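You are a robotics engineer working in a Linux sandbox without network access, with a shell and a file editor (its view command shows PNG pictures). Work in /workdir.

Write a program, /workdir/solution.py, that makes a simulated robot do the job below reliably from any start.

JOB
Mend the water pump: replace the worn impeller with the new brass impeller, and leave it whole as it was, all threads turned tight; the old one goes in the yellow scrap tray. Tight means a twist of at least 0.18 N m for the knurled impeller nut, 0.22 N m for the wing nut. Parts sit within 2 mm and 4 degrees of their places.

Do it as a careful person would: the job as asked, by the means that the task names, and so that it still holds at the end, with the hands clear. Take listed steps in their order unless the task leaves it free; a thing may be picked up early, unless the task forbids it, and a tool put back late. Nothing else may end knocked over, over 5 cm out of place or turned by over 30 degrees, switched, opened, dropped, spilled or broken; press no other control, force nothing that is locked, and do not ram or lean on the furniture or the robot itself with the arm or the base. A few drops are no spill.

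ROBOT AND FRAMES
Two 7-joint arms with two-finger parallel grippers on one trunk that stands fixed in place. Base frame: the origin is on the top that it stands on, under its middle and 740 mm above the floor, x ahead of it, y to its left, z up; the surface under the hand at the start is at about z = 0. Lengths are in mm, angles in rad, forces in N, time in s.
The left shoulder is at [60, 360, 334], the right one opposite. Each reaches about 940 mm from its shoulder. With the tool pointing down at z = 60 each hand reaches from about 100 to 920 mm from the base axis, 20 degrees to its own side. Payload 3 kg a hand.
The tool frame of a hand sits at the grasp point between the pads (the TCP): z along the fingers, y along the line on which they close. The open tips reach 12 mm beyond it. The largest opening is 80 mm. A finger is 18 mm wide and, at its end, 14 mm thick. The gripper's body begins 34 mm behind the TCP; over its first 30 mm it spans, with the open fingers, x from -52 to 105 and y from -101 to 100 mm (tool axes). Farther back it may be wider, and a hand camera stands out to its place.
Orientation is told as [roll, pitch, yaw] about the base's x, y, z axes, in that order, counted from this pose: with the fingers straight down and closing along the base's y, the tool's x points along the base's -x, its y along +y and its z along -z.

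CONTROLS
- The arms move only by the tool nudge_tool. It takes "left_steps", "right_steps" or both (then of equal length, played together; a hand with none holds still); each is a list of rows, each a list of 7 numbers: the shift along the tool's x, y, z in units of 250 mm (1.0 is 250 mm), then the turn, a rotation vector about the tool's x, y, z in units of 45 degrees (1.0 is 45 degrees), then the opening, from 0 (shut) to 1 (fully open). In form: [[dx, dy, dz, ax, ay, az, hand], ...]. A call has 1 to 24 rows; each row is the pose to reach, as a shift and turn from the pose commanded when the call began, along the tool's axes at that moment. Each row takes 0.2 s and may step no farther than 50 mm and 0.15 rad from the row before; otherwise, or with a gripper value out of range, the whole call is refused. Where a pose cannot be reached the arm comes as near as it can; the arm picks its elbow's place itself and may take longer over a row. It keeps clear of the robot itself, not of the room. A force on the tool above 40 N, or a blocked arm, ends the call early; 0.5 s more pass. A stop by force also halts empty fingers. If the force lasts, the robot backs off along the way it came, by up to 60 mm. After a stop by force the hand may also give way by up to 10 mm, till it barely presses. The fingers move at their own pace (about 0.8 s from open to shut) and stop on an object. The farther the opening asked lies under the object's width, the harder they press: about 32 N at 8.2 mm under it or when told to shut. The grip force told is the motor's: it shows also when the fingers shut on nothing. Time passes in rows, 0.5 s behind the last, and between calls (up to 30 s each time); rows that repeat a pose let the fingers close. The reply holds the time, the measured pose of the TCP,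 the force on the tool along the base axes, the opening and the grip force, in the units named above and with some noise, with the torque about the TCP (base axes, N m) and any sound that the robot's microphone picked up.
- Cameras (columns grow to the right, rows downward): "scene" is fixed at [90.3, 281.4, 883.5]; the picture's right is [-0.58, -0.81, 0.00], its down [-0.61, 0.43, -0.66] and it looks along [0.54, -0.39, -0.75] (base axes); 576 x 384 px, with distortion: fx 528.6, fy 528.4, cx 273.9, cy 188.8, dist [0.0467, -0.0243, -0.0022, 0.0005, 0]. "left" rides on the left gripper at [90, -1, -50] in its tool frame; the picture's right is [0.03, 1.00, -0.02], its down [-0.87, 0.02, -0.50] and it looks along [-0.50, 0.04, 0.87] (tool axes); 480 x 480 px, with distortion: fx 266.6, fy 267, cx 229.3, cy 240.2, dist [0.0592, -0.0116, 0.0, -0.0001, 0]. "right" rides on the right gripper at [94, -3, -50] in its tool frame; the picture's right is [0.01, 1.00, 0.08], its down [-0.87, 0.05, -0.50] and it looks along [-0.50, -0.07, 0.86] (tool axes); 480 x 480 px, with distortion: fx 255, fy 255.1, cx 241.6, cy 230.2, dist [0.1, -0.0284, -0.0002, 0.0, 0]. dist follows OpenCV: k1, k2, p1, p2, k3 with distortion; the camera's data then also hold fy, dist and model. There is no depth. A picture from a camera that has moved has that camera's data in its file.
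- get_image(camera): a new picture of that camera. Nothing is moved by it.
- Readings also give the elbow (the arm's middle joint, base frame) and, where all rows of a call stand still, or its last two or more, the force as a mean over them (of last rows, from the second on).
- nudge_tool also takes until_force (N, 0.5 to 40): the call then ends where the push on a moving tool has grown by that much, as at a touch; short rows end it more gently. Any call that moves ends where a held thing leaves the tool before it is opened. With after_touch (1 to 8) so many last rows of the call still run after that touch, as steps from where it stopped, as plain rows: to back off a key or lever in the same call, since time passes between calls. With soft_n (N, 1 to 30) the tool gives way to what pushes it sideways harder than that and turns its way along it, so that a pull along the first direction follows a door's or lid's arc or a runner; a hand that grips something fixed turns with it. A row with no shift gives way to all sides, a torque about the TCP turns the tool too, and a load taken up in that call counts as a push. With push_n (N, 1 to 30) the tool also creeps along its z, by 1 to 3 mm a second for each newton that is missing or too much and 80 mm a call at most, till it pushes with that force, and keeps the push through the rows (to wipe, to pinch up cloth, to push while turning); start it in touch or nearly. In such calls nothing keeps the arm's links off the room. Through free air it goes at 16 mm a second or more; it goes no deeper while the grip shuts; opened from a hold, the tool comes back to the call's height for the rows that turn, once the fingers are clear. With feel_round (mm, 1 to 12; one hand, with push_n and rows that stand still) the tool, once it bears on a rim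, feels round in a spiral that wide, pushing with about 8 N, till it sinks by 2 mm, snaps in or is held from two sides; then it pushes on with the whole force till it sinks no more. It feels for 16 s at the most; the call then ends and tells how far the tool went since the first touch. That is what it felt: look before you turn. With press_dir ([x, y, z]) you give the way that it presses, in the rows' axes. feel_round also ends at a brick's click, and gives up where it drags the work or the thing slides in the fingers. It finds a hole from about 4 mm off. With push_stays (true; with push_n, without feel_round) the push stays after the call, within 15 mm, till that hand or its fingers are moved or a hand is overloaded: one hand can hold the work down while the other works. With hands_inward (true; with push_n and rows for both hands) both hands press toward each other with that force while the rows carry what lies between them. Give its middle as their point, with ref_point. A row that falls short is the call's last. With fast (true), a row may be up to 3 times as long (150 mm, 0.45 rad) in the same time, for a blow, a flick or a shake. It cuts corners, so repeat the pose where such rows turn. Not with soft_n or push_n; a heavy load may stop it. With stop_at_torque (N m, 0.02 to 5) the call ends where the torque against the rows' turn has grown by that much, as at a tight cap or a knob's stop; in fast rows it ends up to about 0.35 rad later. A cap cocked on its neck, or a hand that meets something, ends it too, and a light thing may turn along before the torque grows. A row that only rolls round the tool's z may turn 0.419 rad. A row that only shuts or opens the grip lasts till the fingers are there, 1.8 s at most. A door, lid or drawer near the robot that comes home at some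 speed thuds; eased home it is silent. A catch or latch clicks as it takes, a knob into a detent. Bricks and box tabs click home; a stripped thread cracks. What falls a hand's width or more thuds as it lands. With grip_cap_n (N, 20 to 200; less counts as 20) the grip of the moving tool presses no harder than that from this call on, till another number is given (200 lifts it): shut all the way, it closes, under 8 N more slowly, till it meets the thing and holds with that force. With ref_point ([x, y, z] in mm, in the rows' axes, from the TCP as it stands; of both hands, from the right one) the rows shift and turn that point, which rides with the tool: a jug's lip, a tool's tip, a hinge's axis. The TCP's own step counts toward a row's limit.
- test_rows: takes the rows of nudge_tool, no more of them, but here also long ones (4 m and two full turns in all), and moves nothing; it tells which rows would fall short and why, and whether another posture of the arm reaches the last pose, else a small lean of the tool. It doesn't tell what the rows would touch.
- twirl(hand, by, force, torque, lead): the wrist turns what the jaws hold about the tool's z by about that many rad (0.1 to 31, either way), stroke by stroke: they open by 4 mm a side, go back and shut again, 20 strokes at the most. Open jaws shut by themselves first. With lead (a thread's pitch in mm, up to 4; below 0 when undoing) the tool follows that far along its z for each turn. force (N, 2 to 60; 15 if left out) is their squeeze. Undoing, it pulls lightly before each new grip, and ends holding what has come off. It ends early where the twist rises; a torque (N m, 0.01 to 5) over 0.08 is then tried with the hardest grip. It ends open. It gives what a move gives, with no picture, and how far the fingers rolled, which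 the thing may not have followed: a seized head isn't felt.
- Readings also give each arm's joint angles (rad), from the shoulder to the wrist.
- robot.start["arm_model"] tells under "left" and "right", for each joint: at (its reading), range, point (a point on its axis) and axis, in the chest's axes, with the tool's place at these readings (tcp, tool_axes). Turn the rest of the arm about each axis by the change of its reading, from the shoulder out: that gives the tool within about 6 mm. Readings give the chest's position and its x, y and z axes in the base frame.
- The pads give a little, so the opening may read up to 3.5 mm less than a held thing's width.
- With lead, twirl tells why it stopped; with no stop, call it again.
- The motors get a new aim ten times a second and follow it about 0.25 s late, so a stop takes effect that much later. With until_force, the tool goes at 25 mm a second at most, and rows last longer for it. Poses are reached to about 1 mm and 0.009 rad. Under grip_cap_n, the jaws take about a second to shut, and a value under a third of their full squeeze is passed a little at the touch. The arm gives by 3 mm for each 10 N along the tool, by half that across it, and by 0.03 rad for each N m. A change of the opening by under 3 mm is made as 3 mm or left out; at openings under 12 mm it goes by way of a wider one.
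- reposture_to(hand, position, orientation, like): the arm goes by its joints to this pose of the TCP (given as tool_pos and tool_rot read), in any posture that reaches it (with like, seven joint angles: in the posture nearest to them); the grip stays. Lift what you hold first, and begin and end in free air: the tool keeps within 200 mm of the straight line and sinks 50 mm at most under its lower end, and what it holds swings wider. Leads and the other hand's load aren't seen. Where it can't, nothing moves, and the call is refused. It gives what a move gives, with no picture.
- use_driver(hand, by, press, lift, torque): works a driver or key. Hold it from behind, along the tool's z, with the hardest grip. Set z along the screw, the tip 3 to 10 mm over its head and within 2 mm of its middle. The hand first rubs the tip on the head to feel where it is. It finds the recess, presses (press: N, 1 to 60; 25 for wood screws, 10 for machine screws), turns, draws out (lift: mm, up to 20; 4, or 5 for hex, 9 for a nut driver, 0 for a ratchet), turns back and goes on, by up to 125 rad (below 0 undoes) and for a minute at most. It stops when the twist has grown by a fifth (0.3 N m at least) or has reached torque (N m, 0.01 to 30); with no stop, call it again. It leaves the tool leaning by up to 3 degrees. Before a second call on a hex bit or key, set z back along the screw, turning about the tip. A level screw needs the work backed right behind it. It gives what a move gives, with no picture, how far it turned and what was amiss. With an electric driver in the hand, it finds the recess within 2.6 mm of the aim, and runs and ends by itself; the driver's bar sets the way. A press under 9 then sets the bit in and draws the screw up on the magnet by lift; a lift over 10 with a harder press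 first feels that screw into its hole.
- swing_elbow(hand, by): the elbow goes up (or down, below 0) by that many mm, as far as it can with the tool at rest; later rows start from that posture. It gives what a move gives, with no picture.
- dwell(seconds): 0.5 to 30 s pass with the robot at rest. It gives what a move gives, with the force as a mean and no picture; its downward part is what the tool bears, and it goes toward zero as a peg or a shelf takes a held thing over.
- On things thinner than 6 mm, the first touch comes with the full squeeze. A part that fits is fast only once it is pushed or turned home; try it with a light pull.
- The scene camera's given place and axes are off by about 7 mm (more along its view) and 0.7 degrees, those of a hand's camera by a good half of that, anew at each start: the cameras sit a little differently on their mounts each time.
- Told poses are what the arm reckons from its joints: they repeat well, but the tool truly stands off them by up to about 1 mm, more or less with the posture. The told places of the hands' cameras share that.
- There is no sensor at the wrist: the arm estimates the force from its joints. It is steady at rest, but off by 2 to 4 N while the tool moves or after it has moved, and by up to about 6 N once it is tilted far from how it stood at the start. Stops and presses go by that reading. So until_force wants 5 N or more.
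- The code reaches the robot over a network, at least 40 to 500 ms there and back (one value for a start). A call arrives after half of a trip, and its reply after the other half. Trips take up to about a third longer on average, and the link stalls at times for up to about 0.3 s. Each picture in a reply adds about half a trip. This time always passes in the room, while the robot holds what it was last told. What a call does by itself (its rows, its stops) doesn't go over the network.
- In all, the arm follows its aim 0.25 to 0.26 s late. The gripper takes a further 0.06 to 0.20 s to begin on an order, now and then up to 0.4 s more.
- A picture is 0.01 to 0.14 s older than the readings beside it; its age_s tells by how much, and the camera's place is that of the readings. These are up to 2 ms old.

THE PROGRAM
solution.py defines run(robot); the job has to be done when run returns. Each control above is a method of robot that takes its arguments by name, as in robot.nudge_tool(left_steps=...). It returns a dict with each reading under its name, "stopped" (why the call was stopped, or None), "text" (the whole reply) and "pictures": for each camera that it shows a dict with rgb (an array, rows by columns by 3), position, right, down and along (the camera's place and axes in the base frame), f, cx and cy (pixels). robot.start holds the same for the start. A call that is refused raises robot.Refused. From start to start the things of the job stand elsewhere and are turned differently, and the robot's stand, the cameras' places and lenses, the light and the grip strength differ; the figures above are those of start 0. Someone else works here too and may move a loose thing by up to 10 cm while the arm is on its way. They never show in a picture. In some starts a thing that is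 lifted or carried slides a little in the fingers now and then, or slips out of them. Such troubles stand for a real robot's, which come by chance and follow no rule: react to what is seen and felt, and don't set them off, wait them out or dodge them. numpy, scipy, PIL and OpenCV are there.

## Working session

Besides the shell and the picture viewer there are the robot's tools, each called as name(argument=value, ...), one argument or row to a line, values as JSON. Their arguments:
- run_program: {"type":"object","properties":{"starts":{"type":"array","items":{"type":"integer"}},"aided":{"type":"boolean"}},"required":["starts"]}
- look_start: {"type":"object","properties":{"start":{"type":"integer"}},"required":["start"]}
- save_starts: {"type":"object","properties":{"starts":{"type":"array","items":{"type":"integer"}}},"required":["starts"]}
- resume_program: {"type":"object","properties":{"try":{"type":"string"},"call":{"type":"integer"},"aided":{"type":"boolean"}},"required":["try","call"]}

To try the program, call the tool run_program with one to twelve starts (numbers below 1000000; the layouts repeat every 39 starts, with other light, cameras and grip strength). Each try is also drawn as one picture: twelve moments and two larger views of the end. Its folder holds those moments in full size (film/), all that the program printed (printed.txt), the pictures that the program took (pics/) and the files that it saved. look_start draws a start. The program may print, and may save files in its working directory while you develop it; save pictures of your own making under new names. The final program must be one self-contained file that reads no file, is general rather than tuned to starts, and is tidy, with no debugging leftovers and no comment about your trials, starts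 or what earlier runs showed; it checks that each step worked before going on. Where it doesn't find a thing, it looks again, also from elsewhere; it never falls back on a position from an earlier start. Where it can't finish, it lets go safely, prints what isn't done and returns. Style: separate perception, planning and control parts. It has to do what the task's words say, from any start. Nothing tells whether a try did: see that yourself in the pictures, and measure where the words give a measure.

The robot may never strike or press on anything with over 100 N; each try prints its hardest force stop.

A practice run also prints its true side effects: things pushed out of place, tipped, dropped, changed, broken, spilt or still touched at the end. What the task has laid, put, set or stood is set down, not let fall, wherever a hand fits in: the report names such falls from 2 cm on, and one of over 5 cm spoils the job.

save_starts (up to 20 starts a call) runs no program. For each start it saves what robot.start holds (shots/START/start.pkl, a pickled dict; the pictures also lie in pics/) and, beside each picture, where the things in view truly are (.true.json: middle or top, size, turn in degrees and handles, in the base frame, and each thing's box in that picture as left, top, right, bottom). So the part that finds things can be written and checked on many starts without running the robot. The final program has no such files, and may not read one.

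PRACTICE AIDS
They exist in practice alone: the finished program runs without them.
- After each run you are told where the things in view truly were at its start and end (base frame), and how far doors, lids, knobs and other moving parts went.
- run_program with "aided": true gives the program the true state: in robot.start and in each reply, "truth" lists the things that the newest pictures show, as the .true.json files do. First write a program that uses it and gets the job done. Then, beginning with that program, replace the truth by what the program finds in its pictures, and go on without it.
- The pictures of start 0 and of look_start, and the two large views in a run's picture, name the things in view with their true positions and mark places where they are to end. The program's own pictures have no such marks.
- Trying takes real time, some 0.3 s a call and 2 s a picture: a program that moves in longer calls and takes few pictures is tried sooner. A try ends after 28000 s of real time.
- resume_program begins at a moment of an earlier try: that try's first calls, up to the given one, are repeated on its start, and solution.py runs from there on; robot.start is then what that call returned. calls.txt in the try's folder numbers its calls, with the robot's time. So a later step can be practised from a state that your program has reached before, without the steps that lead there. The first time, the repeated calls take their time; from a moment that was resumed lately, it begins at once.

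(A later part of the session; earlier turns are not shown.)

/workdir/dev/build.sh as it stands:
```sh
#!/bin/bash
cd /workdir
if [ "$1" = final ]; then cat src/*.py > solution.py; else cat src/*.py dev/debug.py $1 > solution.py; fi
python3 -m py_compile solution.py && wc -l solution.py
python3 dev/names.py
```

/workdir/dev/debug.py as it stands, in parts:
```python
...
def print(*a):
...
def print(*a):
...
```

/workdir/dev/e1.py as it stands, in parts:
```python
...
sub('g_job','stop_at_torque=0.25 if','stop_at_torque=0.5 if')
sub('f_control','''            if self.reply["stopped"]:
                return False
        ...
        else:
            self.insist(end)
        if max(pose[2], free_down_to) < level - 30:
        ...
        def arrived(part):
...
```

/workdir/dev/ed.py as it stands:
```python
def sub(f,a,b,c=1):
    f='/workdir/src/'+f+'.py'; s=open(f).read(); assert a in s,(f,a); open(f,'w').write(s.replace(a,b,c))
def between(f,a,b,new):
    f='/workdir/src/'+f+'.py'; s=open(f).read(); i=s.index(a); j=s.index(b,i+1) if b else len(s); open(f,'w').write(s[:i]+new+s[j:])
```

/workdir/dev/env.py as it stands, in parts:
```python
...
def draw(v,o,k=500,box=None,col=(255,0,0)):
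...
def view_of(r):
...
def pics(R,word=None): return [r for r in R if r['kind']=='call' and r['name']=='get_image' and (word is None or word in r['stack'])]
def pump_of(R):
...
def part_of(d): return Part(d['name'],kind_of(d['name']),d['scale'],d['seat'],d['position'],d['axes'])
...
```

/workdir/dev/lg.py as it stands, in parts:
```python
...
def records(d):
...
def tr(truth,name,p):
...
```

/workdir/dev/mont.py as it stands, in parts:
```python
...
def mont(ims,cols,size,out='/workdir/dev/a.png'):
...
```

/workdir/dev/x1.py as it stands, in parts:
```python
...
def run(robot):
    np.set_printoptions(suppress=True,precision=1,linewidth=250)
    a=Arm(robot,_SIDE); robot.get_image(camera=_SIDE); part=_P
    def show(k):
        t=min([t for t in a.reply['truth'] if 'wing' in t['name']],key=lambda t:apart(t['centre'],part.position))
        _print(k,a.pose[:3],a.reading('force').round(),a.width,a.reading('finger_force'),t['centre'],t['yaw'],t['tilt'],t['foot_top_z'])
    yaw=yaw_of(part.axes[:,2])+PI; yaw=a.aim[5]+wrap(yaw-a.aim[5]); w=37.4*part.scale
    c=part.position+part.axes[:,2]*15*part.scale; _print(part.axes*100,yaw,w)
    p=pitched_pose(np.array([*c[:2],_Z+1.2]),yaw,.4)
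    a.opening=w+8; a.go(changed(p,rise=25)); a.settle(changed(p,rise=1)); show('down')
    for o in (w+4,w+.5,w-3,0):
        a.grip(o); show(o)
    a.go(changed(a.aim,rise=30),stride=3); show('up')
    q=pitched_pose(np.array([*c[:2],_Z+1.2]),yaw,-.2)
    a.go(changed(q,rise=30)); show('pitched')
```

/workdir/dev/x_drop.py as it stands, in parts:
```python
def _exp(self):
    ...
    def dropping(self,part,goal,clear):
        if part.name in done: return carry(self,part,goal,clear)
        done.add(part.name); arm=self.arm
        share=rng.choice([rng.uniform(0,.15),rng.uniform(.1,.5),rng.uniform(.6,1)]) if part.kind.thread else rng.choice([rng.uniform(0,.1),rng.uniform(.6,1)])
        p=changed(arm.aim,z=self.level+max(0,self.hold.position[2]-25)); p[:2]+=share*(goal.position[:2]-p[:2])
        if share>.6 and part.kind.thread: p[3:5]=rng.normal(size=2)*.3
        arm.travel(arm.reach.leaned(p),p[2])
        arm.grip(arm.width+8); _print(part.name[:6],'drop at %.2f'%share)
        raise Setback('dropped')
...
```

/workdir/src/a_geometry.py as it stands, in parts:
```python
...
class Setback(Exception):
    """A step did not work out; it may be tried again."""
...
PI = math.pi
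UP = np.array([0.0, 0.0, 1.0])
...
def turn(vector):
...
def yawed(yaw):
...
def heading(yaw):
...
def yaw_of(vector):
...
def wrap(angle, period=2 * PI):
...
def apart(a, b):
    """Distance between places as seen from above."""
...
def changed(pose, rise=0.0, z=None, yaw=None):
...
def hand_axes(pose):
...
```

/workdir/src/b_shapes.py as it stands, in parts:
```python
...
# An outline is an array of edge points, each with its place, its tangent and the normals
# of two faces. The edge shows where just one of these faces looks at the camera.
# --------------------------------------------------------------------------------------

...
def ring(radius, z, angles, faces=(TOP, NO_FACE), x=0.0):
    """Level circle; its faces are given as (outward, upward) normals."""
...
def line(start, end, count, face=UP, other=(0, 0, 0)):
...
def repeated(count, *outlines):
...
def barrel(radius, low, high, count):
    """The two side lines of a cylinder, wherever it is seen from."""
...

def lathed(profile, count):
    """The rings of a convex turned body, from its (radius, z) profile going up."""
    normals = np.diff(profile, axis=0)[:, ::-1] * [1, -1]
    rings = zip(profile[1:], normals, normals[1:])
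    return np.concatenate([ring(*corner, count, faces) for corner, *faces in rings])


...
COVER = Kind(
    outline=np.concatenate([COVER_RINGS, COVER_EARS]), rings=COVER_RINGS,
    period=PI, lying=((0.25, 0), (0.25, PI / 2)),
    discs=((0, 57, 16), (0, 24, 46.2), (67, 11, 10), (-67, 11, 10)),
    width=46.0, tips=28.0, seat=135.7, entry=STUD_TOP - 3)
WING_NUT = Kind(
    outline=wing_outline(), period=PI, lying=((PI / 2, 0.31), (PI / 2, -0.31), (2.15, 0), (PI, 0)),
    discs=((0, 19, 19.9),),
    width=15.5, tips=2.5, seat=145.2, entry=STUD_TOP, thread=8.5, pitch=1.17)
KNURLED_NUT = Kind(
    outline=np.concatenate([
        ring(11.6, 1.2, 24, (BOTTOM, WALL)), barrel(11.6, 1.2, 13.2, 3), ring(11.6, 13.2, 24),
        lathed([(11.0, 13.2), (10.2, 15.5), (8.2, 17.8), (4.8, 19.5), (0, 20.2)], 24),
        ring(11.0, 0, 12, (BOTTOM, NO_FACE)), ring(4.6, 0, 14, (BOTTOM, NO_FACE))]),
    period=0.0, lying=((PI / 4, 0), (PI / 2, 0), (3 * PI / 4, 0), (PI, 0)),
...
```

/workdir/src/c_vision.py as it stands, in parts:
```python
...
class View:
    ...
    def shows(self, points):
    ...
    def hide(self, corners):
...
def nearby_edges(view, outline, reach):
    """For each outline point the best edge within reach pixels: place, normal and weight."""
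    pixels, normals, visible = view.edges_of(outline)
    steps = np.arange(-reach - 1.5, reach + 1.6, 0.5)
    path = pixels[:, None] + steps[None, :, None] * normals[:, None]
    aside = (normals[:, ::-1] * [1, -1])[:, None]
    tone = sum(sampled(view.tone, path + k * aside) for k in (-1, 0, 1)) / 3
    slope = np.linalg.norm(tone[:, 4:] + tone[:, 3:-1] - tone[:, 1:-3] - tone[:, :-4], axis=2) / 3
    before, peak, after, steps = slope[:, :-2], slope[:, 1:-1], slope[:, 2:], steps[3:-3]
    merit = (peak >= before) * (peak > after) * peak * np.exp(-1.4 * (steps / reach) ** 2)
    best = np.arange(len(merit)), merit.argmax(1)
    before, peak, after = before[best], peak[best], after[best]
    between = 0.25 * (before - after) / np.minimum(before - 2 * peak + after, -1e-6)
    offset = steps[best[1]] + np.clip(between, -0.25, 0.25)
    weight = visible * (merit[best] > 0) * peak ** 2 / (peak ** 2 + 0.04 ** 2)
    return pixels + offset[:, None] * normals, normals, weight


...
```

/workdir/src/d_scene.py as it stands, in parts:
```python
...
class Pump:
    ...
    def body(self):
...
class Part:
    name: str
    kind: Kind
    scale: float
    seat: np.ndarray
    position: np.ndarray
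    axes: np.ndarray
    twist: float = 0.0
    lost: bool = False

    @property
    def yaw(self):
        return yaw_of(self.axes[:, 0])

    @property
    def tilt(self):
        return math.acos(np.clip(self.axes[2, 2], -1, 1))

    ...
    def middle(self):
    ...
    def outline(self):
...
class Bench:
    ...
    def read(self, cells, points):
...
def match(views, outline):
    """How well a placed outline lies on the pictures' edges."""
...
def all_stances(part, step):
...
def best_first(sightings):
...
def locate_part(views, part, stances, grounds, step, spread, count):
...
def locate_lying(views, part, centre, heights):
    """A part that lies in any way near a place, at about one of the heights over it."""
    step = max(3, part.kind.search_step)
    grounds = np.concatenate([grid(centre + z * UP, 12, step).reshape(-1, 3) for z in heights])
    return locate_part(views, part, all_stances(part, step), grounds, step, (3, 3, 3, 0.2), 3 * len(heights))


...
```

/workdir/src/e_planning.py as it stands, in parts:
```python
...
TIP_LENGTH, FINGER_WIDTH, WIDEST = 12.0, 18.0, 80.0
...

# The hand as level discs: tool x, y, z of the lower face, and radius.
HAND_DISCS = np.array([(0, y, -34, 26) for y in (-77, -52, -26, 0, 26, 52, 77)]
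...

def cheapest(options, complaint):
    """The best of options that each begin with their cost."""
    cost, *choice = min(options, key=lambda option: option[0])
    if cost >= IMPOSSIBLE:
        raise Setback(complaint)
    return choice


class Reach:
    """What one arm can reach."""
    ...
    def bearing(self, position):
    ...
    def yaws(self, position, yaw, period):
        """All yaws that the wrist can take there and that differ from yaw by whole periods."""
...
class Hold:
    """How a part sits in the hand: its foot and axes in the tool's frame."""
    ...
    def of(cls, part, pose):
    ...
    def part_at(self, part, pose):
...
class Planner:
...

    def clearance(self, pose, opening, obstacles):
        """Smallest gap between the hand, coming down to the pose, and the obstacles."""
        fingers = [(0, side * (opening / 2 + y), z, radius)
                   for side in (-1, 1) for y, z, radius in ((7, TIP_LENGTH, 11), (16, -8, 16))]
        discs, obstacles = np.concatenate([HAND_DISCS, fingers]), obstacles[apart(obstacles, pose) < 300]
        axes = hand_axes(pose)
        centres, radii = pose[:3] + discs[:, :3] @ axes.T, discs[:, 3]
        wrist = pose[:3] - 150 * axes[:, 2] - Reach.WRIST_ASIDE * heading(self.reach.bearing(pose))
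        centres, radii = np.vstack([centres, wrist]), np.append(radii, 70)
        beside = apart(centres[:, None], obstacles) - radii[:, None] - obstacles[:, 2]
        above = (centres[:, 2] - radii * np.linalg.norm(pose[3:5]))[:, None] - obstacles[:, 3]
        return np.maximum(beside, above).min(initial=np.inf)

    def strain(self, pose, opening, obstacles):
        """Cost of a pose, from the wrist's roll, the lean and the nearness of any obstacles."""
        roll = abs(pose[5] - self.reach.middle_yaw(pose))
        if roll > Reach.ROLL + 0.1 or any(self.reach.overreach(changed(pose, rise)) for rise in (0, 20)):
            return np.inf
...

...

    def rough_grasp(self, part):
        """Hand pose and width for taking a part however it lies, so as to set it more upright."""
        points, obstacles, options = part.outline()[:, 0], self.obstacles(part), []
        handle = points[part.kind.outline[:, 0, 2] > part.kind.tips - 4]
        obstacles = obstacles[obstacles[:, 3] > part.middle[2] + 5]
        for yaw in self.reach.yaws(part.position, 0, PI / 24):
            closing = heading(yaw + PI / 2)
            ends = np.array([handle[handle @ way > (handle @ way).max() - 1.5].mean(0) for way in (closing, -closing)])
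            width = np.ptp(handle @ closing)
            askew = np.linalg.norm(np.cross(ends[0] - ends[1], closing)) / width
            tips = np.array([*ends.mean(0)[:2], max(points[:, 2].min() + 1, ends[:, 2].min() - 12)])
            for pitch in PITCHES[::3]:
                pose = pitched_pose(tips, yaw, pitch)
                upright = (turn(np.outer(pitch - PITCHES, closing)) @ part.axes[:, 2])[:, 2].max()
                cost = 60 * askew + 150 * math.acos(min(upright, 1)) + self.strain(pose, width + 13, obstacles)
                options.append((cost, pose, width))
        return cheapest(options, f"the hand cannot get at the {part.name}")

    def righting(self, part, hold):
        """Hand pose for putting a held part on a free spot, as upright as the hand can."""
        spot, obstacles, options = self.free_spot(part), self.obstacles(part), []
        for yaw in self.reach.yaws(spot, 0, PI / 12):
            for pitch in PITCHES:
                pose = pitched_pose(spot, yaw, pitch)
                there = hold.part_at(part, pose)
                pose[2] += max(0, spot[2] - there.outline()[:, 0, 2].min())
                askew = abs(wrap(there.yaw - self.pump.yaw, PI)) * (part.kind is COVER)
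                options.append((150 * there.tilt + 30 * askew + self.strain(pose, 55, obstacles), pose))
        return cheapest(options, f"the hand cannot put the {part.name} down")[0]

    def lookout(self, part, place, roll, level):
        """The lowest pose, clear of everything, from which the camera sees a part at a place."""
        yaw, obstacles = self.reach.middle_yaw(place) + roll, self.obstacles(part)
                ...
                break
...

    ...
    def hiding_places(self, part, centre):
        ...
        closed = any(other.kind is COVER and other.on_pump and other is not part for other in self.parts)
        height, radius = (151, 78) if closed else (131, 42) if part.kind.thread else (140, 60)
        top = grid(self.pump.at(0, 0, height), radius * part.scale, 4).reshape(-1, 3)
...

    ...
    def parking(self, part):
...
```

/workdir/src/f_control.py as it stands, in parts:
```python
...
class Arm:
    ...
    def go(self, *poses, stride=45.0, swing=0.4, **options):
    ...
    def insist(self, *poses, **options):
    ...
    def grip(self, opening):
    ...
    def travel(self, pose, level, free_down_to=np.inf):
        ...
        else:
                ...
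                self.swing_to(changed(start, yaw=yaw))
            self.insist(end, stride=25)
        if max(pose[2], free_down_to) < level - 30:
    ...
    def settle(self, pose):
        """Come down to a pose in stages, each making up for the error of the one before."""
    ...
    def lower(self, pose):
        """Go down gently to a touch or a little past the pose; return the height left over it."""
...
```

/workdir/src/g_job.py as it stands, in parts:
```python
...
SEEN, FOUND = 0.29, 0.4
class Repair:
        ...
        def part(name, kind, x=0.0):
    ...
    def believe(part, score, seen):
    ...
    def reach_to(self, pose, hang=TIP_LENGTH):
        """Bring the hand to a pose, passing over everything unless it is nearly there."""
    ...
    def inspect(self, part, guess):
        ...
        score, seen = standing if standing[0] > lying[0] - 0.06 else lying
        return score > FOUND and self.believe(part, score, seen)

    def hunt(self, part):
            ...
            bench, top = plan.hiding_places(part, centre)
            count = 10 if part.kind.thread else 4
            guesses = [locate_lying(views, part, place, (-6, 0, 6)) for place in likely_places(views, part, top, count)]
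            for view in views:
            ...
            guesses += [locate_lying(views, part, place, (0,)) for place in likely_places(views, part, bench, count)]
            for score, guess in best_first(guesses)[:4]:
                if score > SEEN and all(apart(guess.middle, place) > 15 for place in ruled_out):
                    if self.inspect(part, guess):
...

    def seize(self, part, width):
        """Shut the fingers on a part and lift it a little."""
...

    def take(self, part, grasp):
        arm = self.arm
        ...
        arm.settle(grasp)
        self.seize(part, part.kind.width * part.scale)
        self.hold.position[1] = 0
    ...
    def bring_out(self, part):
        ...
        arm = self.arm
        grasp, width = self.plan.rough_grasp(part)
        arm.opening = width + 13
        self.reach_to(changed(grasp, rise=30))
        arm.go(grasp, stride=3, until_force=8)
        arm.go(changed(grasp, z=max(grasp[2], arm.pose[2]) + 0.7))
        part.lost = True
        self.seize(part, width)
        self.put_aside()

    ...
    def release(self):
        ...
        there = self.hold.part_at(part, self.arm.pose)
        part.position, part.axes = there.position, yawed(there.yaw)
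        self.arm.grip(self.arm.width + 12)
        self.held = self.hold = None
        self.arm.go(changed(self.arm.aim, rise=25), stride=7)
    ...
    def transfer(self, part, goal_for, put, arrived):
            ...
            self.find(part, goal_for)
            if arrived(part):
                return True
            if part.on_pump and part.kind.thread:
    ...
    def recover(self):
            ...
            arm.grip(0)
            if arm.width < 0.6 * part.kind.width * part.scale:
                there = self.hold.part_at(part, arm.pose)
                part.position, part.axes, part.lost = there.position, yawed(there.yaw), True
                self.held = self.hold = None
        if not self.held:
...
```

resume_program(
  try="028_start33",
  call=126,
  aided=true,
)

```text
start 33: the program ran to its end; ended at 275 s after 11 calls; force stops 0; side effects: wp wing1 is still touched; picture: runs/030_start33/film.png
truly, at the start (base frame, mm): new brass impeller middle [555.0, -108.0, 6.0], turned 144.0 degrees; pump inlet cover middle [624.0, -244.0, 155.0], turned 176.0 degrees; knurled impeller nut middle [624.0, -244.0, 155.0], turned 162.0 degrees; wing nut middle [692.0, -249.0, 151.0], turned 176.0 degrees; wing nut middle [556.0, -240.0, 151.0], turned 176.0 degrees; pan top [413.0, -267.0, -3.0], turned 29.0 degrees; leaflet middle [544.0, -525.0, 131.0], turned 175.0 degrees; yellow scrap tray middle [413.0, -267.0, 8.0], turned 29.0 degrees
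truly, at the end (base frame, mm): new brass impeller middle [555.0, -108.0, 6.0], turned 144.0 degrees; pump inlet cover middle [624.0, -244.0, 155.0], turned 176.0 degrees; knurled impeller nut middle [624.0, -244.0, 155.0], turned 162.0 degrees; wing nut middle [692.0, -249.0, 151.0], turned 176.0 degrees; wing nut middle [741.0, -91.0, 19.0], turned -122.0 degrees; pan top [413.0, -267.0, -3.0], turned 29.0 degrees; yellow scrap tray middle [413.0, -267.0, 8.0], turned 29.0 degrees
[[-87.3 -24.7 -42.1]
 [-39.9 -13.5  90.7]
 [-28.1  96.    1.9]] -1.136406960296222 38.24830104277497
down [745.9 -80.    9.4] [-0. -1.  0.] 45.9 0.0 [748.0, -86.0, 0.0] -154.0 90 [-13.0, 14.0]
42.24830104277497 [745.8 -80.    9.3] [-0. -1. -0.] 41.9 0.1 [748.0, -86.0, 0.0] -154.0 90 [-13.0, 14.0]
38.74830104277497 [745.8 -80.    9.3] [-0. -1. -0.] 38.9 0.0 [748.0, -86.0, 0.0] -154.0 90 [-13.0, 14.0]
35.24830104277497 [746.6 -77.8  11.7] [ 0. -0.  2.] 35.2 0.0 [743.0, -86.0, 0.0] -144.0 105 [-14.0, 15.0]
0 [746.6 -77.8  11.6] [-0. -1. -0.] 9.4 44.0 [745.0, -96.0, 1.0] -119.0 89 [-9.0, 11.0]
up [746.9 -78.2  41.5] [-0. -1.  0.] 9.4 43.5 [746.0, -96.0, 31.0] -119.0 89 [21.0, 40.0]
pitched [746.2 -80.3  36.8] [-0. -0.  1.] 9.4 44.2 [741.0, -91.0, 19.0] -122.0 62 [2.0, 36.0]
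```

```bash
cd /workdir/dev; python3 - <<'EOF'
s=open('x1.py').read()
s=s.replace("a.settle(changed(p,rise=1));","a.settle(changed(p,rise=3)); a.lower(p);").replace("yaw,.4)\n","yaw,.4); p[:3]+=heading(yaw)*(9*math.cos(.4)-12*math.sin(.4))\n").replace("yaw,-.2)","yaw,-.3)")
open('x1.py','w').write(s)
EOF
./build.sh dev/x1.py
```

```text
1752 solution.py
```

resume_program(
  try="028_start33",
  call=126,
  aided=true,
)

```text
start 33: the program ran to its end; ended at 276 s after 12 calls; force stops 0; side effects: wp wing1 is still touched; picture: runs/031_start33/film.png
truly, at the start (base frame, mm): new brass impeller middle [555.0, -108.0, 6.0], turned 144.0 degrees; pump inlet cover middle [624.0, -244.0, 155.0], turned 176.0 degrees; knurled impeller nut middle [624.0, -244.0, 155.0], turned 162.0 degrees; wing nut middle [692.0, -249.0, 151.0], turned 176.0 degrees; wing nut middle [556.0, -240.0, 151.0], turned 176.0 degrees; pan top [413.0, -267.0, -3.0], turned 29.0 degrees; leaflet middle [544.0, -525.0, 131.0], turned 175.0 degrees; yellow scrap tray middle [413.0, -267.0, 8.0], turned 29.0 degrees
truly, at the end (base frame, mm): new brass impeller middle [555.0, -108.0, 6.0], turned 144.0 degrees; pump inlet cover middle [624.0, -244.0, 155.0], turned 176.0 degrees; knurled impeller nut middle [624.0, -244.0, 155.0], turned 162.0 degrees; wing nut middle [692.0, -249.0, 151.0], turned 176.0 degrees; wing nut middle [744.0, -79.0, 30.0], turned -166.0 degrees; pan top [413.0, -267.0, -3.0], turned 29.0 degrees; yellow scrap tray middle [413.0, -267.0, 8.0], turned 29.0 degrees
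[[-87.3 -24.7 -42.1]
 [-39.9 -13.5  90.7]
 [-28.1  96.    1.9]] -1.136406960296222 38.24830104277497
down [747.9 -83.3   7.7] [-0. -2.  0.] 45.9 0.1 [748.0, -86.0, 0.0] -154.0 90 [-13.0, 14.0]
42.24830104277497 [747.9 -83.4   7.7] [-0. -2.  0.] 41.9 0.0 [748.0, -86.0, 0.0] -154.0 90 [-13.0, 14.0]
38.74830104277497 [747.9 -83.4   7.7] [-0. -2.  0.] 38.9 0.0 [748.0, -86.0, 0.0] -154.0 90 [-13.0, 14.0]
35.24830104277497 [747.9 -83.4   7.7] [-0. -2.  0.] 36.1 17.2 [749.0, -85.0, 1.0] -154.0 90 [-13.0, 14.0]
0 [748.  -83.4   7.7] [-0. -2.  0.] 35.5 41.0 [749.0, -86.0, 1.0] -154.0 90 [-13.0, 14.0]
up [747.7 -84.   38.1] [-0. -0. -1.] 35.5 40.8 [748.0, -86.0, 31.0] -154.0 90 [17.0, 45.0]
pitched [745.9 -80.9  36.8] [-1. -0. -1.] 35.5 41.2 [744.0, -78.0, 30.0] -166.0 50 [13.0, 47.0]
```

```bash
cd /workdir/dev; cat >> env.py <<'EOF'
def inspections(pat):
    for d in sorted(glob.glob('/workdir/runs/'+pat)):
        R=records(d); P=pics(R); pump,m=pump_of(R)
        for r in R:
            if r['kind']=='see' and r['name']=='locate_lying' and r['stack'][-1]=='inspect':
                Q=[q for q in P if q['n']<=r['n']][-3:]; p=part_of(r['result'][1]); t=tr(sum([q['rep']['truth'] for q in Q],[]),p.name,p.middle)
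                yield d[-11:].strip('/'),r,Q,pump,p,t
EOF
cat > t_q.py <<'EOF'
from env import *
ims=[]
for d,r,Q,pump,p,t in inspections('028*'):
    if p.kind is KNURLED_NUT and t and np.linalg.norm(t['centre']-p.middle)<12:
        V=[view_of(q) for q in Q]; print(d,r['n'],'%.2f'%r['result'][0],np.degrees(p.tilt).round(),t['tilt'],p.middle-t['centre'])
        ims+=[draw(v,p.outline(),250,45) for v in V]
mont(ims[:18],6,250)
EOF
python3 t_q.py
```

```text
028_start30 645 0.39 1.0 89 [-1.74  1.65 -0.82]
028_start5 622 0.46 10.0 89 [2.36 0.64 2.42]
```

View /workdir/dev/a.png

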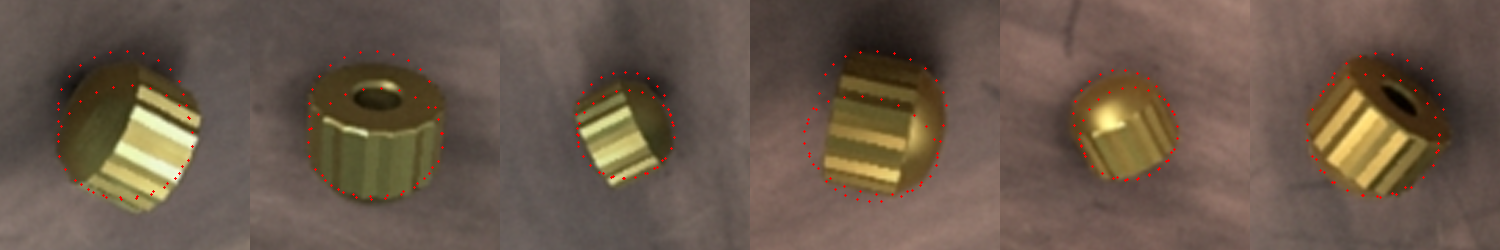

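```bash
cd /workdir/dev; python3 - <<'EOF'
from ed import *
sub('b_shapes','''# of two faces. The edge shows where just one of these faces looks at the camera.
''','''# of two faces. The edge shows where just one of these faces looks at the camera. A short
# tangent marks an edge of which only the direction is known, not the exact place.
''')
sub('b_shapes','''def lathed(''','''def knurls(radius, low, high):
    stripes = repeated(12, line((radius, 0, low), (radius, 0, high), 2, heading(0)))
    stripes[:, 1] *= 0.02
    return stripes


def lathed(''')
sub('b_shapes','''barrel(11.6, 1.2, 13.2, 3), ring(11.6, 13.2, 24),
''','''barrel(11.6, 1.2, 13.2, 3), knurls(11.6, 2, 12),
        ring(11.6, 13.2, 24),
''')
sub('c_vision',"(peak ** 2 + 0.04 ** 2)\n    return pixels + offset[:, None] * normals, normals, weight","(peak ** 2 + 0.04 ** 2)\n    return pixels + offset[:, None] * normals, normals, weight * np.linalg.norm(outline[:, 1], axis=1)")
sub('d_scene','''    return locate_part(views, part, all_stances(part, step), grounds, step, (3, 3, 3, 0.2), 3 * len(heights))
''','''    score, seen = locate_part(views, part, all_stances(part, step), grounds, step, (3, 3, 3, 0.2), 3 * len(heights))
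    times_shown = sum(view.shows(seen.outline()[:, 0]).mean() for view in views)
    return score * min(1, times_shown / 1.6), seen
''')
EOF
cat > t_q.py <<'EOF'
from env import *
for d,r,Q,pump,p,t in inspections('028*'):
    if p.kind is KNURLED_NUT or (p.kind is WING_NUT and r['result'][0]>.35 and (not t or np.linalg.norm(t['centre']-p.middle)>5) and r['n']%3==0):
        V=[view_of(q) for q in Q]; c=r['args'][2]
        if c[2]<60: [v.hide(pump.body()) for v in V]
        s,q=locate_lying(V,p,c,(-4,0,4))
        print(d,r['n'],p.name[:5],'%.2f -> %.2f'%(r['result'][0],s),np.degrees(q.tilt).round(),t and t['tilt'],t and q.middle-t['centre'],((q.middle-pump.position)@yawed(pump.yaw)/pump.scale).round())
# effect of stripes on the normal cases
for d in ['027_start1','027_start5','027_start9','027_start12','027_start17','027_start25']:
    R=records(d); P=pics(R); out=[]
    for r in R:
        if r['kind']=='see' and r['name']=='locate_part' and r['result'][1]['name']=='knurled nut':
            k=r['stack'][-1]; V=[view_of(q) for q in [q for q in P if q['n']<=r['n']][-(2 if k=='locate_on_seat' else 1):]]
            out.append('%s %.2f>%.2f'%(k[-5:],r['result'][0],match(V,part_of(r['result'][1]).outline())))
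    print(d,' '.join(out))
EOF
python3 t_q.py
```

```text
028_start0 399 first 0.36 -> 0.36 106.0 0 [-142.3   -71.3  -151.86] [-86. -47.   3.]
028_start1 282 secon 0.63 -> 0.24 85.0 90 [   9.7    68.57 -158.26] [29. 34. 14.]
028_start1 318 secon 0.66 -> 0.17 81.0 90 [ -26.82   79.18 -155.13] [-2. 45. 17.]
028_start21 168 first 0.67 -> 0.26 84.0 89 [115.24 -43.3   -5.14] [24. 37.  4.]
028_start21 354 secon 0.67 -> 0.14 78.0 90 [  -0.85  -31.6  -149.1 ] [ 39. -20.  13.]
028_start21 363 secon 0.59 -> 0.13 79.0 90 [  -0.88  -30.01 -153.09] [ 39. -19.  10.]
028_start21 387 secon 0.76 -> 0.14 78.0 90 [   2.3   -17.99 -156.98] [42. -8.  6.]
028_start21 411 secon 0.74 -> 0.14 79.0 89 [133.37 -71.57   0.75] [42. 11.  9.]
028_start21 643 knurl 0.37 -> 0.30 94.0 89 [-201.92 -214.36    0.83] [-218. -117.   12.]
028_start21 654 knurl 0.62 -> 0.54 1.0 89 [ 33.35 -96.48 143.2 ] [  0.   0. 146.]
028_start30 381 secon 0.63 -> 0.22 82.0 96 [ 17.35 -59.41   4.64] [-33.  30.  13.]
028_start30 390 secon 0.57 -> 0.28 82.0 96 [ 14.72 -64.75   1.42] [-38.  27.  10.]
028_start30 620 knurl 0.34 -> 0.26 134.0 89 [  94.75 -171.38  136.52] [ 12. -26. 142.]
028_start30 632 knurl 0.31 -> 0.26 132.0 89 [  43.16 -133.16  134.3 ] [-11.  30. 140.]
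028_start30 645 knurl 0.39 -> 0.53 93.0 89 [-0.84  0.56 -0.44] [ 19. 160.  12.]
028_start30 665 knurl 0.59 -> 0.51 0.0 89 [  69.   -154.11  140.92] [ -0.   0. 146.]
028_start33 255 first 0.72 -> 0.20 81.0 90 [-69.35 -79.72  -2.14] [32. 29.  6.]
028_start33 267 first 0.66 -> 0.30 87.0 90 [-77.37 -69.2   -6.16] [23. 39.  2.]
028_start5 186 first 0.72 -> 0.15 80.0 0 [  36.55   56.97 -164.8 ] [13. 41.  7.]
028_start5 608 knurl 0.23 -> 0.21 88.0 89 [-160.63 -202.97  155.01] [-53.  -7. 151.]
028_start5 622 knurl 0.46 -> 0.56 92.0 89 [-0.17  0.51  0.56] [170.  62.  12.]
028_start7 240 secon 0.65 -> 0.26 85.0 0 [123.82  69.7    2.64] [32. 33. 13.]
028_start7 264 secon 0.60 -> 0.25 84.0 0 [130.89  64.31   2.93] [36. 26. 14.]
027_start1 _seat 0.80>0.71 _seat 0.78>0.70 _hand 0.61>0.53 bench 0.53>0.49 bench 0.53>0.47 _hand 0.59>0.54 _seat 0.66>0.65 _seat 0.56>0.57
027_start5 _seat 0.81>0.72 _seat 0.78>0.69 _hand 0.61>0.52 bench 0.71>0.62 bench 0.33>0.26 bench 0.29>0.23 bench 0.69>0.59 bench 0.72>0.64 _hand 0.57>0.51 _seat 0.68>0.67 _seat 0.62>0.61
027_start9 _seat 0.80>0.72 _seat 0.79>0.71 _hand 0.57>0.50 bench 0.49>0.44 bench 0.55>0.47 _hand 0.39>0.38 _seat 0.66>0.62 _seat 0.63>0.61
027_start12 _seat 0.76>0.69 _seat 0.79>0.69 _hand 0.64>0.58 bench 0.57>0.50 bench 0.58>0.52 _hand 0.56>0.49 _seat 0.67>0.64 _seat 0.52>0.53
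027_start17 _seat 0.81>0.70 _seat 0.81>0.72 bench 0.46>0.40 bench 0.54>0.48 _hand 0.65>0.62 _seat 0.72>0.67 _seat 0.62>0.57
027_start25 _seat 0.77>0.70 _seat 0.79>0.70 _hand 0.67>0.58 bench 0.64>0.57 bench 0.16>0.13 bench 0.72>0.62 bench 0.72>0.63 _hand 0.38>0.40 _seat 0.70>0.65 _seat 0.60>0.57
```

```bash
cd /workdir/dev; python3 - <<'EOF'
from ed import *
sub('b_shapes',"discs=((0, 57, 16), (0, 24, 46.2)","discs=((0, 57, 10), (0, 42, 16), (0, 24, 46.2)")
between('e_planning','# The hand as level discs','def cheapest','''# The underside of the hand as balls, in the tool's frame: body, plug, camera and wrist.
BALL = 10.0
HAND_BALLS = np.array([(x, y, z) for x in (-12, 12) for y in np.linspace(-91, 91, 11) for z in (-44, -85)]
                      + [(-42, y, z) for y in (-18, 0, 18) for z in (-55, -95)]
                      + [(x, y, -48) for x in (35, 57, 79, 100) for y in (-13, 13)]
                      + [42 * heading(k * PI / 5) + z * UP for k in range(10) for z in (-120, -170)])

# How far the hand can tip about its closing line, low over the bench; above 0 the camera sinks.
PITCHES = np.linspace(-0.85, 0.4, 11)


def pitched_pose(tips, yaw, pitch):
    """Hand pose that is straight over a point and has its finger tips as high as that."""
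    height = TIP_LENGTH * math.cos(pitch) + FINGER_WIDTH / 2 * abs(math.sin(pitch))
    return np.array([*tips + height * UP, *pitch * heading(yaw - PI / 2)[:2], yaw])


''')
between('e_planning','    def clearance','    def strain','''    def has_room(self, part, seen):
        """False if a part was seen where something else is."""
        obstacles = self.obstacles(part)
        return not ((apart(obstacles, seen.middle) < obstacles[:, 2] - 5) & (obstacles[:, 3] > seen.middle[2])).any()

    def clearance(self, pose, opening, obstacles):
        """Smallest gap between the hand, coming down to the pose, and the obstacles."""
        fingers = [(0, side * (opening / 2 + y), z) for side in (-1, 1) for y, z in ((7, 2), (10, -18), (22, -20))]
        axes, obstacles = hand_axes(pose), obstacles[apart(obstacles, pose) < 300]
        wrist = -180 * axes[:, 2] - Reach.WRIST_ASIDE * heading(self.reach.bearing(pose))
        centres = pose[:3] + np.vstack([np.vstack([HAND_BALLS, fingers]) @ axes.T, wrist])
        beside = apart(centres[:, None], obstacles) - obstacles[:, 2]
        gaps = np.maximum(beside, centres[:, 2:] - obstacles[:, 3]).min(1, initial=np.inf)
        return min(gaps[:-1].min() - BALL, gaps[-1] - 65)

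''')
between('e_planning','    def rough_grasp','    def lookout','''    def rough_grasp(self, part):
        """Hand pose and opening for taking a part however it lies, so as to set it more upright."""
        points, obstacles, options = part.outline()[:, 0], self.obstacles(part), []
        handle = points[part.kind.outline[:, 0, 2] > part.kind.tips - 4]
        obstacles = obstacles[obstacles[:, 3] > part.middle[2] + 10]
        for yaw in self.reach.yaws(part.position, yaw_of(part.axes[:, 2 if part.toppled else 0]), PI / 12):
            closing = heading(yaw + PI / 2)
            ends = np.array([handle[handle @ way > (handle @ way).max() - 1.5].mean(0) for way in (closing, -closing)])
            opening = np.ptp(handle @ closing) + 10
            askew = np.linalg.norm(np.cross(ends[0] - ends[1], closing)) / opening
            tips = np.array([*ends.mean(0)[:2], max(points[:, 2].min(), ends[:, 2].min() - 10)])
            for pitch in PITCHES:
                corner = np.sign(pitch) * np.clip(9 - 13 * abs(pitch), -3, 3.5) * heading(yaw)
                pose = pitched_pose(tips + corner, yaw, pitch)
                upright = (turn(np.outer(pitch - PITCHES, closing)) @ part.axes[:, 2])[:, 2].max()
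                cost = 60 * askew + 200 * math.acos(min(upright, 0.99)) + self.strain(pose, opening, obstacles)
                options.append((cost, pose, opening))
        return cheapest(options, f"the hand cannot get at the {part.name}")

    def righting(self, part, hold):
        """Hand pose for putting a held part on a free spot, as upright as the hand can."""
        spot, obstacles, options = self.parking(part).position, self.obstacles(part), []
        for yaw in self.reach.yaws(spot, 0, PI / 12):
            for pitch in PITCHES:
                pose = pitched_pose(spot, yaw, pitch)
                there = hold.part_at(part, pose)
                pose[2] += max(0, spot[2] - there.outline()[:, 0, 2].min())
                askew = abs(wrap(there.yaw - self.pump.yaw, PI)) * (part.kind is COVER)
                options.append((300 * there.tilt + 30 * askew + self.strain(pose, 55, obstacles), pose))
        return cheapest(options, f"the hand cannot put the {part.name} down")[0]

''')
sub('e_planning',"pose[2] += max(0, spot[2] - there.outline()[:, 0, 2].min())","pose[2] += spot[2] - min(spot[2], there.position[2], there.outline()[:, 0, 2].min())")
sub('e_planning',"if part.kind.thread else (140, 60)","if part.kind.thread else (148, 60)")
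sub('d_scene','''    lost: bool = False
''','''    lost: bool = False      # it may lie anywhere and in any way
    fallen: bool = False    # it was not set down where it lies
''')
sub('g_job',"return score > FOUND and self.believe(part, score, seen)","return score > FOUND and plan.has_room(part, seen) and self.believe(part, score, seen)")
sub('g_job','''            count = 10 if part.kind.thread else 4
            guesses = [locate_lying(views, part, place, (-6, 0, 6)) for''','''            count, heights = (10, (-6, 0, 6)) if part.kind.thread else (3, range(-18, 19, 6))
            guesses = [locate_lying(views, part, place, heights) for''')
sub('g_job','''            for score, guess in best_first(guesses)[:4]:
                if score > SEEN and''','''            for score, guess in best_first(guesses)[:5]:
                if score > 0.25 and plan.has_room(part, guess) and''')
between('g_job','    def seize','    def take','''    def seize(self, part, narrowest, widest):
        """Shut the fingers on a part and lift it a little."""
        arm, grasp = self.arm, self.arm.aim
        arm.grip(0)
        if not narrowest < arm.width < widest:
            part.lost = not part.on_pump
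            raise Setback(f"the fingers missed the {part.name}")
        self.held, self.hold = part, Hold.of(part, arm.pose)
        if not arm.go(changed(grasp, rise=8), stride=1.6, until_force=14):
            arm.go(grasp)
            self.held = self.hold = None
            raise Setback(f"the {part.name} does not come away")

''')
sub('g_job',"self.seize(part, part.kind.width * part.scale)","self.seize(part, *np.array([0.8, 1.2]) * part.kind.width * part.scale)")
sub('g_job','''        grasp, width = self.plan.rough_grasp(part)
        arm.opening = width + 13
        self.reach_to(changed(grasp, rise=30))
        arm.go(grasp, stride=3, until_force=8)
        arm.go(changed(grasp, z=max(grasp[2], arm.pose[2]) + 0.7))
        part.lost = True
        self.seize(part, width)
''','''        grasp, arm.opening = self.plan.rough_grasp(part)
        self.reach_to(changed(grasp, rise=30))
        part.lost = True
        arm.lower(grasp)
        self.seize(part, 3, WIDEST)
''')
sub('g_job',"if arm.width < 0.6 * part.kind.width * part.scale:","if arm.width < 3:")
sub('g_job','''                part.position, part.axes, part.lost = there.position, yawed(there.yaw), True
''','''                part.position, part.axes = there.position, yawed(there.yaw)
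                part.lost = part.fallen = True
''')
sub('g_job','''        part.position, part.axes = there.position, yawed(there.yaw)
        self.arm.grip''','''        part.position, part.axes, part.fallen = there.position, yawed(there.yaw), False
        self.arm.grip''')
sub('g_job',"if arrived(part):\n                return True","if arrived(part) and not part.fallen:\n                return True")
sub('f_control',"self.insist(end, stride=25)","self.insist(end)")
s=open('x_drop.py').read()
s=s.replace("rng.choice([rng.uniform(0,.15),rng.uniform(.1,.5),rng.uniform(.6,1)]) if part.kind.thread else rng.choice([rng.uniform(0,.1),rng.uniform(.6,1)])","rng.choice([rng.uniform(0,.15),rng.uniform(.7,1),rng.uniform(.8,1)]) if part.kind.thread else rng.choice([rng.uniform(0,.06),rng.uniform(.8,1)])").replace("tries=8","tries=9")
open('x_drop.py','w').write(s)
EOF
./build.sh dev/x_drop.py
```

```text
1773 solution.py
```

run_program(
  starts=[0,2,5,7,14,21,28,33],
  aided=true,
)

```text
start 0: the program ran to its end; ended at 1732 s after 794 calls; force stops 1, the hardest at 48 N; side effects: wp wing0 on the floor; wp old was dropped, not set down; picture: runs/032_start0/film.png
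truly, at the start (base frame, mm): new brass impeller middle [545.0, 60.0, 13.0], turned 98.0 degrees; pump inlet cover middle [705.0, -5.0, 158.0], turned -170.0 degrees; knurled impeller nut middle [705.0, -5.0, 158.0], turned -170.0 degrees; wing nut middle [770.0, 6.0, 154.0], turned -170.0 degrees; wing nut middle [639.0, -17.0, 154.0], turned -170.0 degrees; pan top [431.0, -86.0, 4.0], turned -154.0 degrees; leaflet middle [700.0, -284.0, 142.0], turned -169.0 degrees; yellow scrap tray middle [431.0, -86.0, 15.0], turned -154.0 degrees
truly, at the end (base frame, mm): new brass impeller middle [545.0, 60.0, 13.0], turned 99.0 degrees; pump inlet cover middle [345.0, 55.0, 23.0], turned -171.0 degrees; knurled impeller nut middle [574.0, -105.0, 9.0], turned -93.0 degrees; wing nut middle [835.0, -91.0, -733.0], turned -161.0 degrees; wing nut middle [606.0, 135.0, 9.0], turned 113.0 degrees; worn impeller middle [430.0, -88.0, 17.0], turned -108.0 degrees; pan top [431.0, -86.0, 4.0], turned -154.0 degrees; leaflet middle [700.0, -285.0, 142.0], turned -169.0 degrees; yellow scrap tray middle [431.0, -86.0, 15.0], turned -154.0 degrees
first  drop at 0.88
  ok
second drop at 0.76
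482   FAIL the second wing nut was not found
cover drop at 0.89
  ok
  ok
worn i drop at 0.91
794 done

start 2: the program ran to its end; ended at 2112 s after 974 calls; force stops 0; side effects: wp old was dropped, not set down; picture: runs/032_start2/film.png
truly, at the start (base frame, mm): new brass impeller middle [663.0, 116.0, 3.0], turned 20.0 degrees; pump inlet cover middle [722.0, -37.0, 147.0], turned -172.0 degrees; knurled impeller nut middle [722.0, -37.0, 148.0], turned -99.0 degrees; wing nut middle [787.0, -28.0, 145.0], turned -142.0 degrees; wing nut middle [656.0, -46.0, 145.0], turned 37.0 degrees; pan top [437.0, -224.0, -6.0], turned -147.0 degrees; leaflet middle [856.0, -308.0, 116.0], turned -175.0 degrees
truly, at the end (base frame, mm): new brass impeller middle [663.0, 116.0, 3.0], turned 20.0 degrees; pump inlet cover middle [544.0, 44.0, 14.0], turned 40.0 degrees; knurled impeller nut middle [392.0, 62.0, 0.0], turned -126.0 degrees; wing nut middle [483.0, 54.0, -2.0], turned -114.0 degrees; wing nut middle [507.0, -174.0, 2.0], turned -154.0 degrees; worn impeller middle [438.0, -227.0, 7.0], turned 162.0 degrees; pan top [437.0, -225.0, -6.0], turned -147.0 degrees; leaflet middle [856.0, -308.0, 116.0], turned -175.0 degrees; yellow scrap tray middle [437.0, -225.0, 6.0], turned -147.0 degrees
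first  drop at 0.81
341   FAIL the first wing nut was not found
second drop at 0.92
589   FAIL the second wing nut was not found
cover drop at 0.02
  ok
knurle drop at 0.00
  ok
worn i drop at 0.02
974 done

start 5: the program ran to its end; ended at 1216 s after 623 calls; force stops 0; side effects: wp old was dropped, not set down; picture: runs/032_start5/film.png
truly, at the start (base frame, mm): new brass impeller middle [562.0, 323.0, 11.0], turned 83.0 degrees; pump inlet cover middle [757.0, 337.0, 172.0], turned -145.0 degrees; knurled impeller nut middle [757.0, 337.0, 172.0], turned -145.0 degrees; wing nut middle [818.0, 380.0, 169.0], turned 118.0 degrees; wing nut middle [696.0, 295.0, 168.0], turned -145.0 degrees; pan top [574.0, 99.0, 0.0], turned -127.0 degrees; yellow scrap tray middle [574.0, 99.0, 11.0], turned -127.0 degrees
truly, at the end (base frame, mm): new brass impeller middle [562.0, 323.0, 11.0], turned 83.0 degrees; pump inlet cover middle [437.0, 207.0, 22.0], turned -146.0 degrees; knurled impeller nut middle [598.0, 407.0, 6.0], turned 128.0 degrees; wing nut middle [668.0, -3.0, 7.0], turned -66.0 degrees; wing nut middle [764.0, 520.0, 7.0], turned -51.0 degrees; worn impeller middle [575.0, 97.0, 14.0], turned -137.0 degrees; pan top [574.0, 99.0, 0.0], turned -127.0 degrees
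first  drop at 0.14
  ok
second drop at 0.04
  ok
cover drop at 0.02
  ok
knurle drop at 0.87
  ok
worn i drop at 0.85
623 done

start 7: the program ran to its end; ended at 3011 s after 1259 calls; force stops 0; side effects: wp nut on the floor; wp wing0 on the floor; wp old was dropped, not set down; picture: runs/032_start7/film.png
truly, at the start (base frame, mm): new brass impeller middle [473.0, 116.0, 7.0], turned -10.0 degrees; pump inlet cover middle [714.0, 52.0, 170.0], turned -166.0 degrees; knurled impeller nut middle [714.0, 52.0, 170.0], turned -166.0 degrees; wing nut middle [787.0, 71.0, 168.0], turned 65.0 degrees; wing nut middle [642.0, 34.0, 168.0], turned -77.0 degrees; pan top [441.0, -115.0, -4.0], turned -123.0 degrees; leaflet middle [816.0, -214.0, 121.0], turned -170.0 degrees
truly, at the end (base frame, mm): new brass impeller middle [473.0, 116.0, 7.0], turned -10.0 degrees; pump inlet cover middle [341.0, 40.0, 18.0], turned -150.0 degrees; wing nut middle [557.0, 154.0, 0.0], turned -42.0 degrees; worn impeller middle [442.0, -115.0, 11.0], turned -136.0 degrees; pan top [441.0, -115.0, -4.0], turned -123.0 degrees
first  drop at 0.76
397   FAIL it did not come right
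second drop at 0.05
754   FAIL it did not come right
cover drop at 0.97
  ok
knurle drop at 0.71
1175   FAIL the knurled nut was not found
worn i drop at 0.92
1259 done

start 14: the program ran to its end; ended at 2063 s after 869 calls; force stops 0; side effects: wp wing1 on the floor; wp old was dropped, not set down; picture: runs/032_start14/film.png
truly, at the start (base frame, mm): new brass impeller middle [513.0, -112.0, 13.0], turned 175.0 degrees; pump inlet cover middle [614.0, -257.0, 177.0], turned 178.0 degrees; knurled impeller nut middle [614.0, -257.0, 179.0], turned 164.0 degrees; wing nut middle [690.0, -260.0, 173.0], turned 178.0 degrees; wing nut middle [539.0, -255.0, 173.0], turned 178.0 degrees; pan top [334.0, -189.0, 2.0], turned 165.0 degrees; leaflet middle [663.0, -516.0, 137.0], turned -180.0 degrees
truly, at the end (base frame, mm): new brass impeller middle [513.0, -112.0, 13.0], turned 175.0 degrees; pump inlet cover middle [354.0, -368.0, 24.0], turned 178.0 degrees; knurled impeller nut middle [699.0, -88.0, 9.0], turned -83.0 degrees; wing nut middle [625.0, -87.0, 9.0], turned 44.0 degrees; wing nut middle [97.0, -617.0, -731.0], turned -112.0 degrees; worn impeller middle [312.0, -165.0, 32.0], turned -115.0 degrees; pan top [334.0, -189.0, 3.0], turned 165.0 degrees
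first  drop at 0.95
243   FAIL the first wing nut was not found
second drop at 0.15
  ok
cover drop at 0.91
  ok
knurle drop at 0.71
  ok
worn i drop at 0.01
869 not done: the worn impeller was not found

start 21: the program ran to its end; ended at 1391 s after 678 calls; force stops 0; side effects: wp old was dropped, not set down; picture: runs/032_start21/film.png
truly, at the start (base frame, mm): new brass impeller middle [648.0, -46.0, 14.0], turned 137.0 degrees; pump inlet cover middle [677.0, -209.0, 168.0], turned 178.0 degrees; knurled impeller nut middle [677.0, -209.0, 168.0], turned 178.0 degrees; wing nut middle [749.0, -211.0, 164.0], turned 178.0 degrees; wing nut middle [606.0, -207.0, 164.0], turned 178.0 degrees; pan top [438.0, -142.0, 4.0], turned 106.0 degrees; leaflet middle [561.0, -420.0, 143.0], turned 177.0 degrees
truly, at the end (base frame, mm): new brass impeller middle [648.0, -46.0, 14.0], turned 137.0 degrees; pump inlet cover middle [787.0, -68.0, 24.0], turned 178.0 degrees; knurled impeller nut middle [369.0, -50.0, 10.0], turned 20.0 degrees; wing nut middle [296.0, -66.0, 10.0], turned -60.0 degrees; wing nut middle [550.0, -74.0, 10.0], turned -5.0 degrees; worn impeller middle [437.0, -143.0, 18.0], turned -137.0 degrees; pan top [437.0, -142.0, 4.0], turned 106.0 degrees; leaflet middle [561.0, -420.0, 143.0], turned 177.0 degrees; yellow scrap tray middle [437.0, -142.0, 15.0], turned 106.0 degrees
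first  drop at 0.79
  ok
second drop at 0.06
  ok
cover drop at 0.80
  ok
knurle drop at 0.91
  ok
worn i drop at 0.02
678 done

start 28: the program ran to its end; ended at 1619 s after 792 calls; force stops 0; side effects: wp old was dropped, not set down; picture: runs/032_start28/film.png
truly, at the start (base frame, mm): new brass impeller middle [464.0, 222.0, 5.0], turned 110.0 degrees; pump inlet cover middle [746.0, 279.0, 157.0], turned -148.0 degrees; knurled impeller nut middle [746.0, 279.0, 157.0], turned -148.0 degrees; wing nut middle [806.0, 316.0, 154.0], turned 15.0 degrees; wing nut middle [687.0, 242.0, 154.0], turned 127.0 degrees; pan top [602.0, 150.0, -5.0], turned -177.0 degrees
truly, at the end (base frame, mm): new brass impeller middle [464.0, 222.0, 5.0], turned 110.0 degrees; pump inlet cover middle [556.0, -32.0, 15.0], turned -147.0 degrees; knurled impeller nut middle [756.0, 470.0, 1.0], turned -153.0 degrees; wing nut middle [908.0, 396.0, -2.0], turned -6.0 degrees; wing nut middle [566.0, 319.0, 1.0], turned 156.0 degrees; worn impeller middle [601.0, 151.0, 9.0], turned -124.0 degrees; pan top [602.0, 152.0, -5.0], turned -177.0 degrees; yellow scrap tray middle [602.0, 152.0, 6.0], turned -177.0 degrees
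first  drop at 0.84
  ok
second drop at 0.94
355   FAIL the hand cannot get at the second wing nut
cover drop at 0.90
  ok
knurle drop at 0.87
  ok
worn i drop at 0.85
792 done

start 33: the program ran to its end; ended at 1876 s after 761 calls; force stops 0; side effects: none; picture: runs/032_start33/film.png
truly, at the start (base frame, mm): new brass impeller middle [555.0, -108.0, 6.0], turned 144.0 degrees; pump inlet cover middle [624.0, -244.0, 155.0], turned 176.0 degrees; knurled impeller nut middle [624.0, -244.0, 155.0], turned 162.0 degrees; wing nut middle [692.0, -249.0, 151.0], turned 176.0 degrees; wing nut middle [556.0, -240.0, 151.0], turned 176.0 degrees; pan top [413.0, -267.0, -3.0], turned 29.0 degrees; leaflet middle [544.0, -525.0, 131.0], turned 175.0 degrees; yellow scrap tray middle [413.0, -267.0, 8.0], turned 29.0 degrees
truly, at the end (base frame, mm): new brass impeller middle [530.0, -102.0, 6.0], turned 125.0 degrees; pump inlet cover middle [578.0, -77.0, 25.0], turned 180.0 degrees; knurled impeller nut middle [624.0, -244.0, 155.0], turned 161.0 degrees; wing nut middle [617.0, -145.0, 0.0], turned -85.0 degrees; wing nut middle [740.0, -94.0, 0.0], turned -129.0 degrees; worn impeller middle [624.0, -244.0, 131.0], turned 176.0 degrees; pan top [413.0, -267.0, -3.0], turned 29.0 degrees; yellow scrap tray middle [413.0, -267.0, 8.0], turned 29.0 degrees
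first  drop at 0.96
370   FAIL it did not come right
second drop at 0.96
647   FAIL the second wing nut was not found
cover drop at 0.05
759   FAIL the cover was not found
761 done
```

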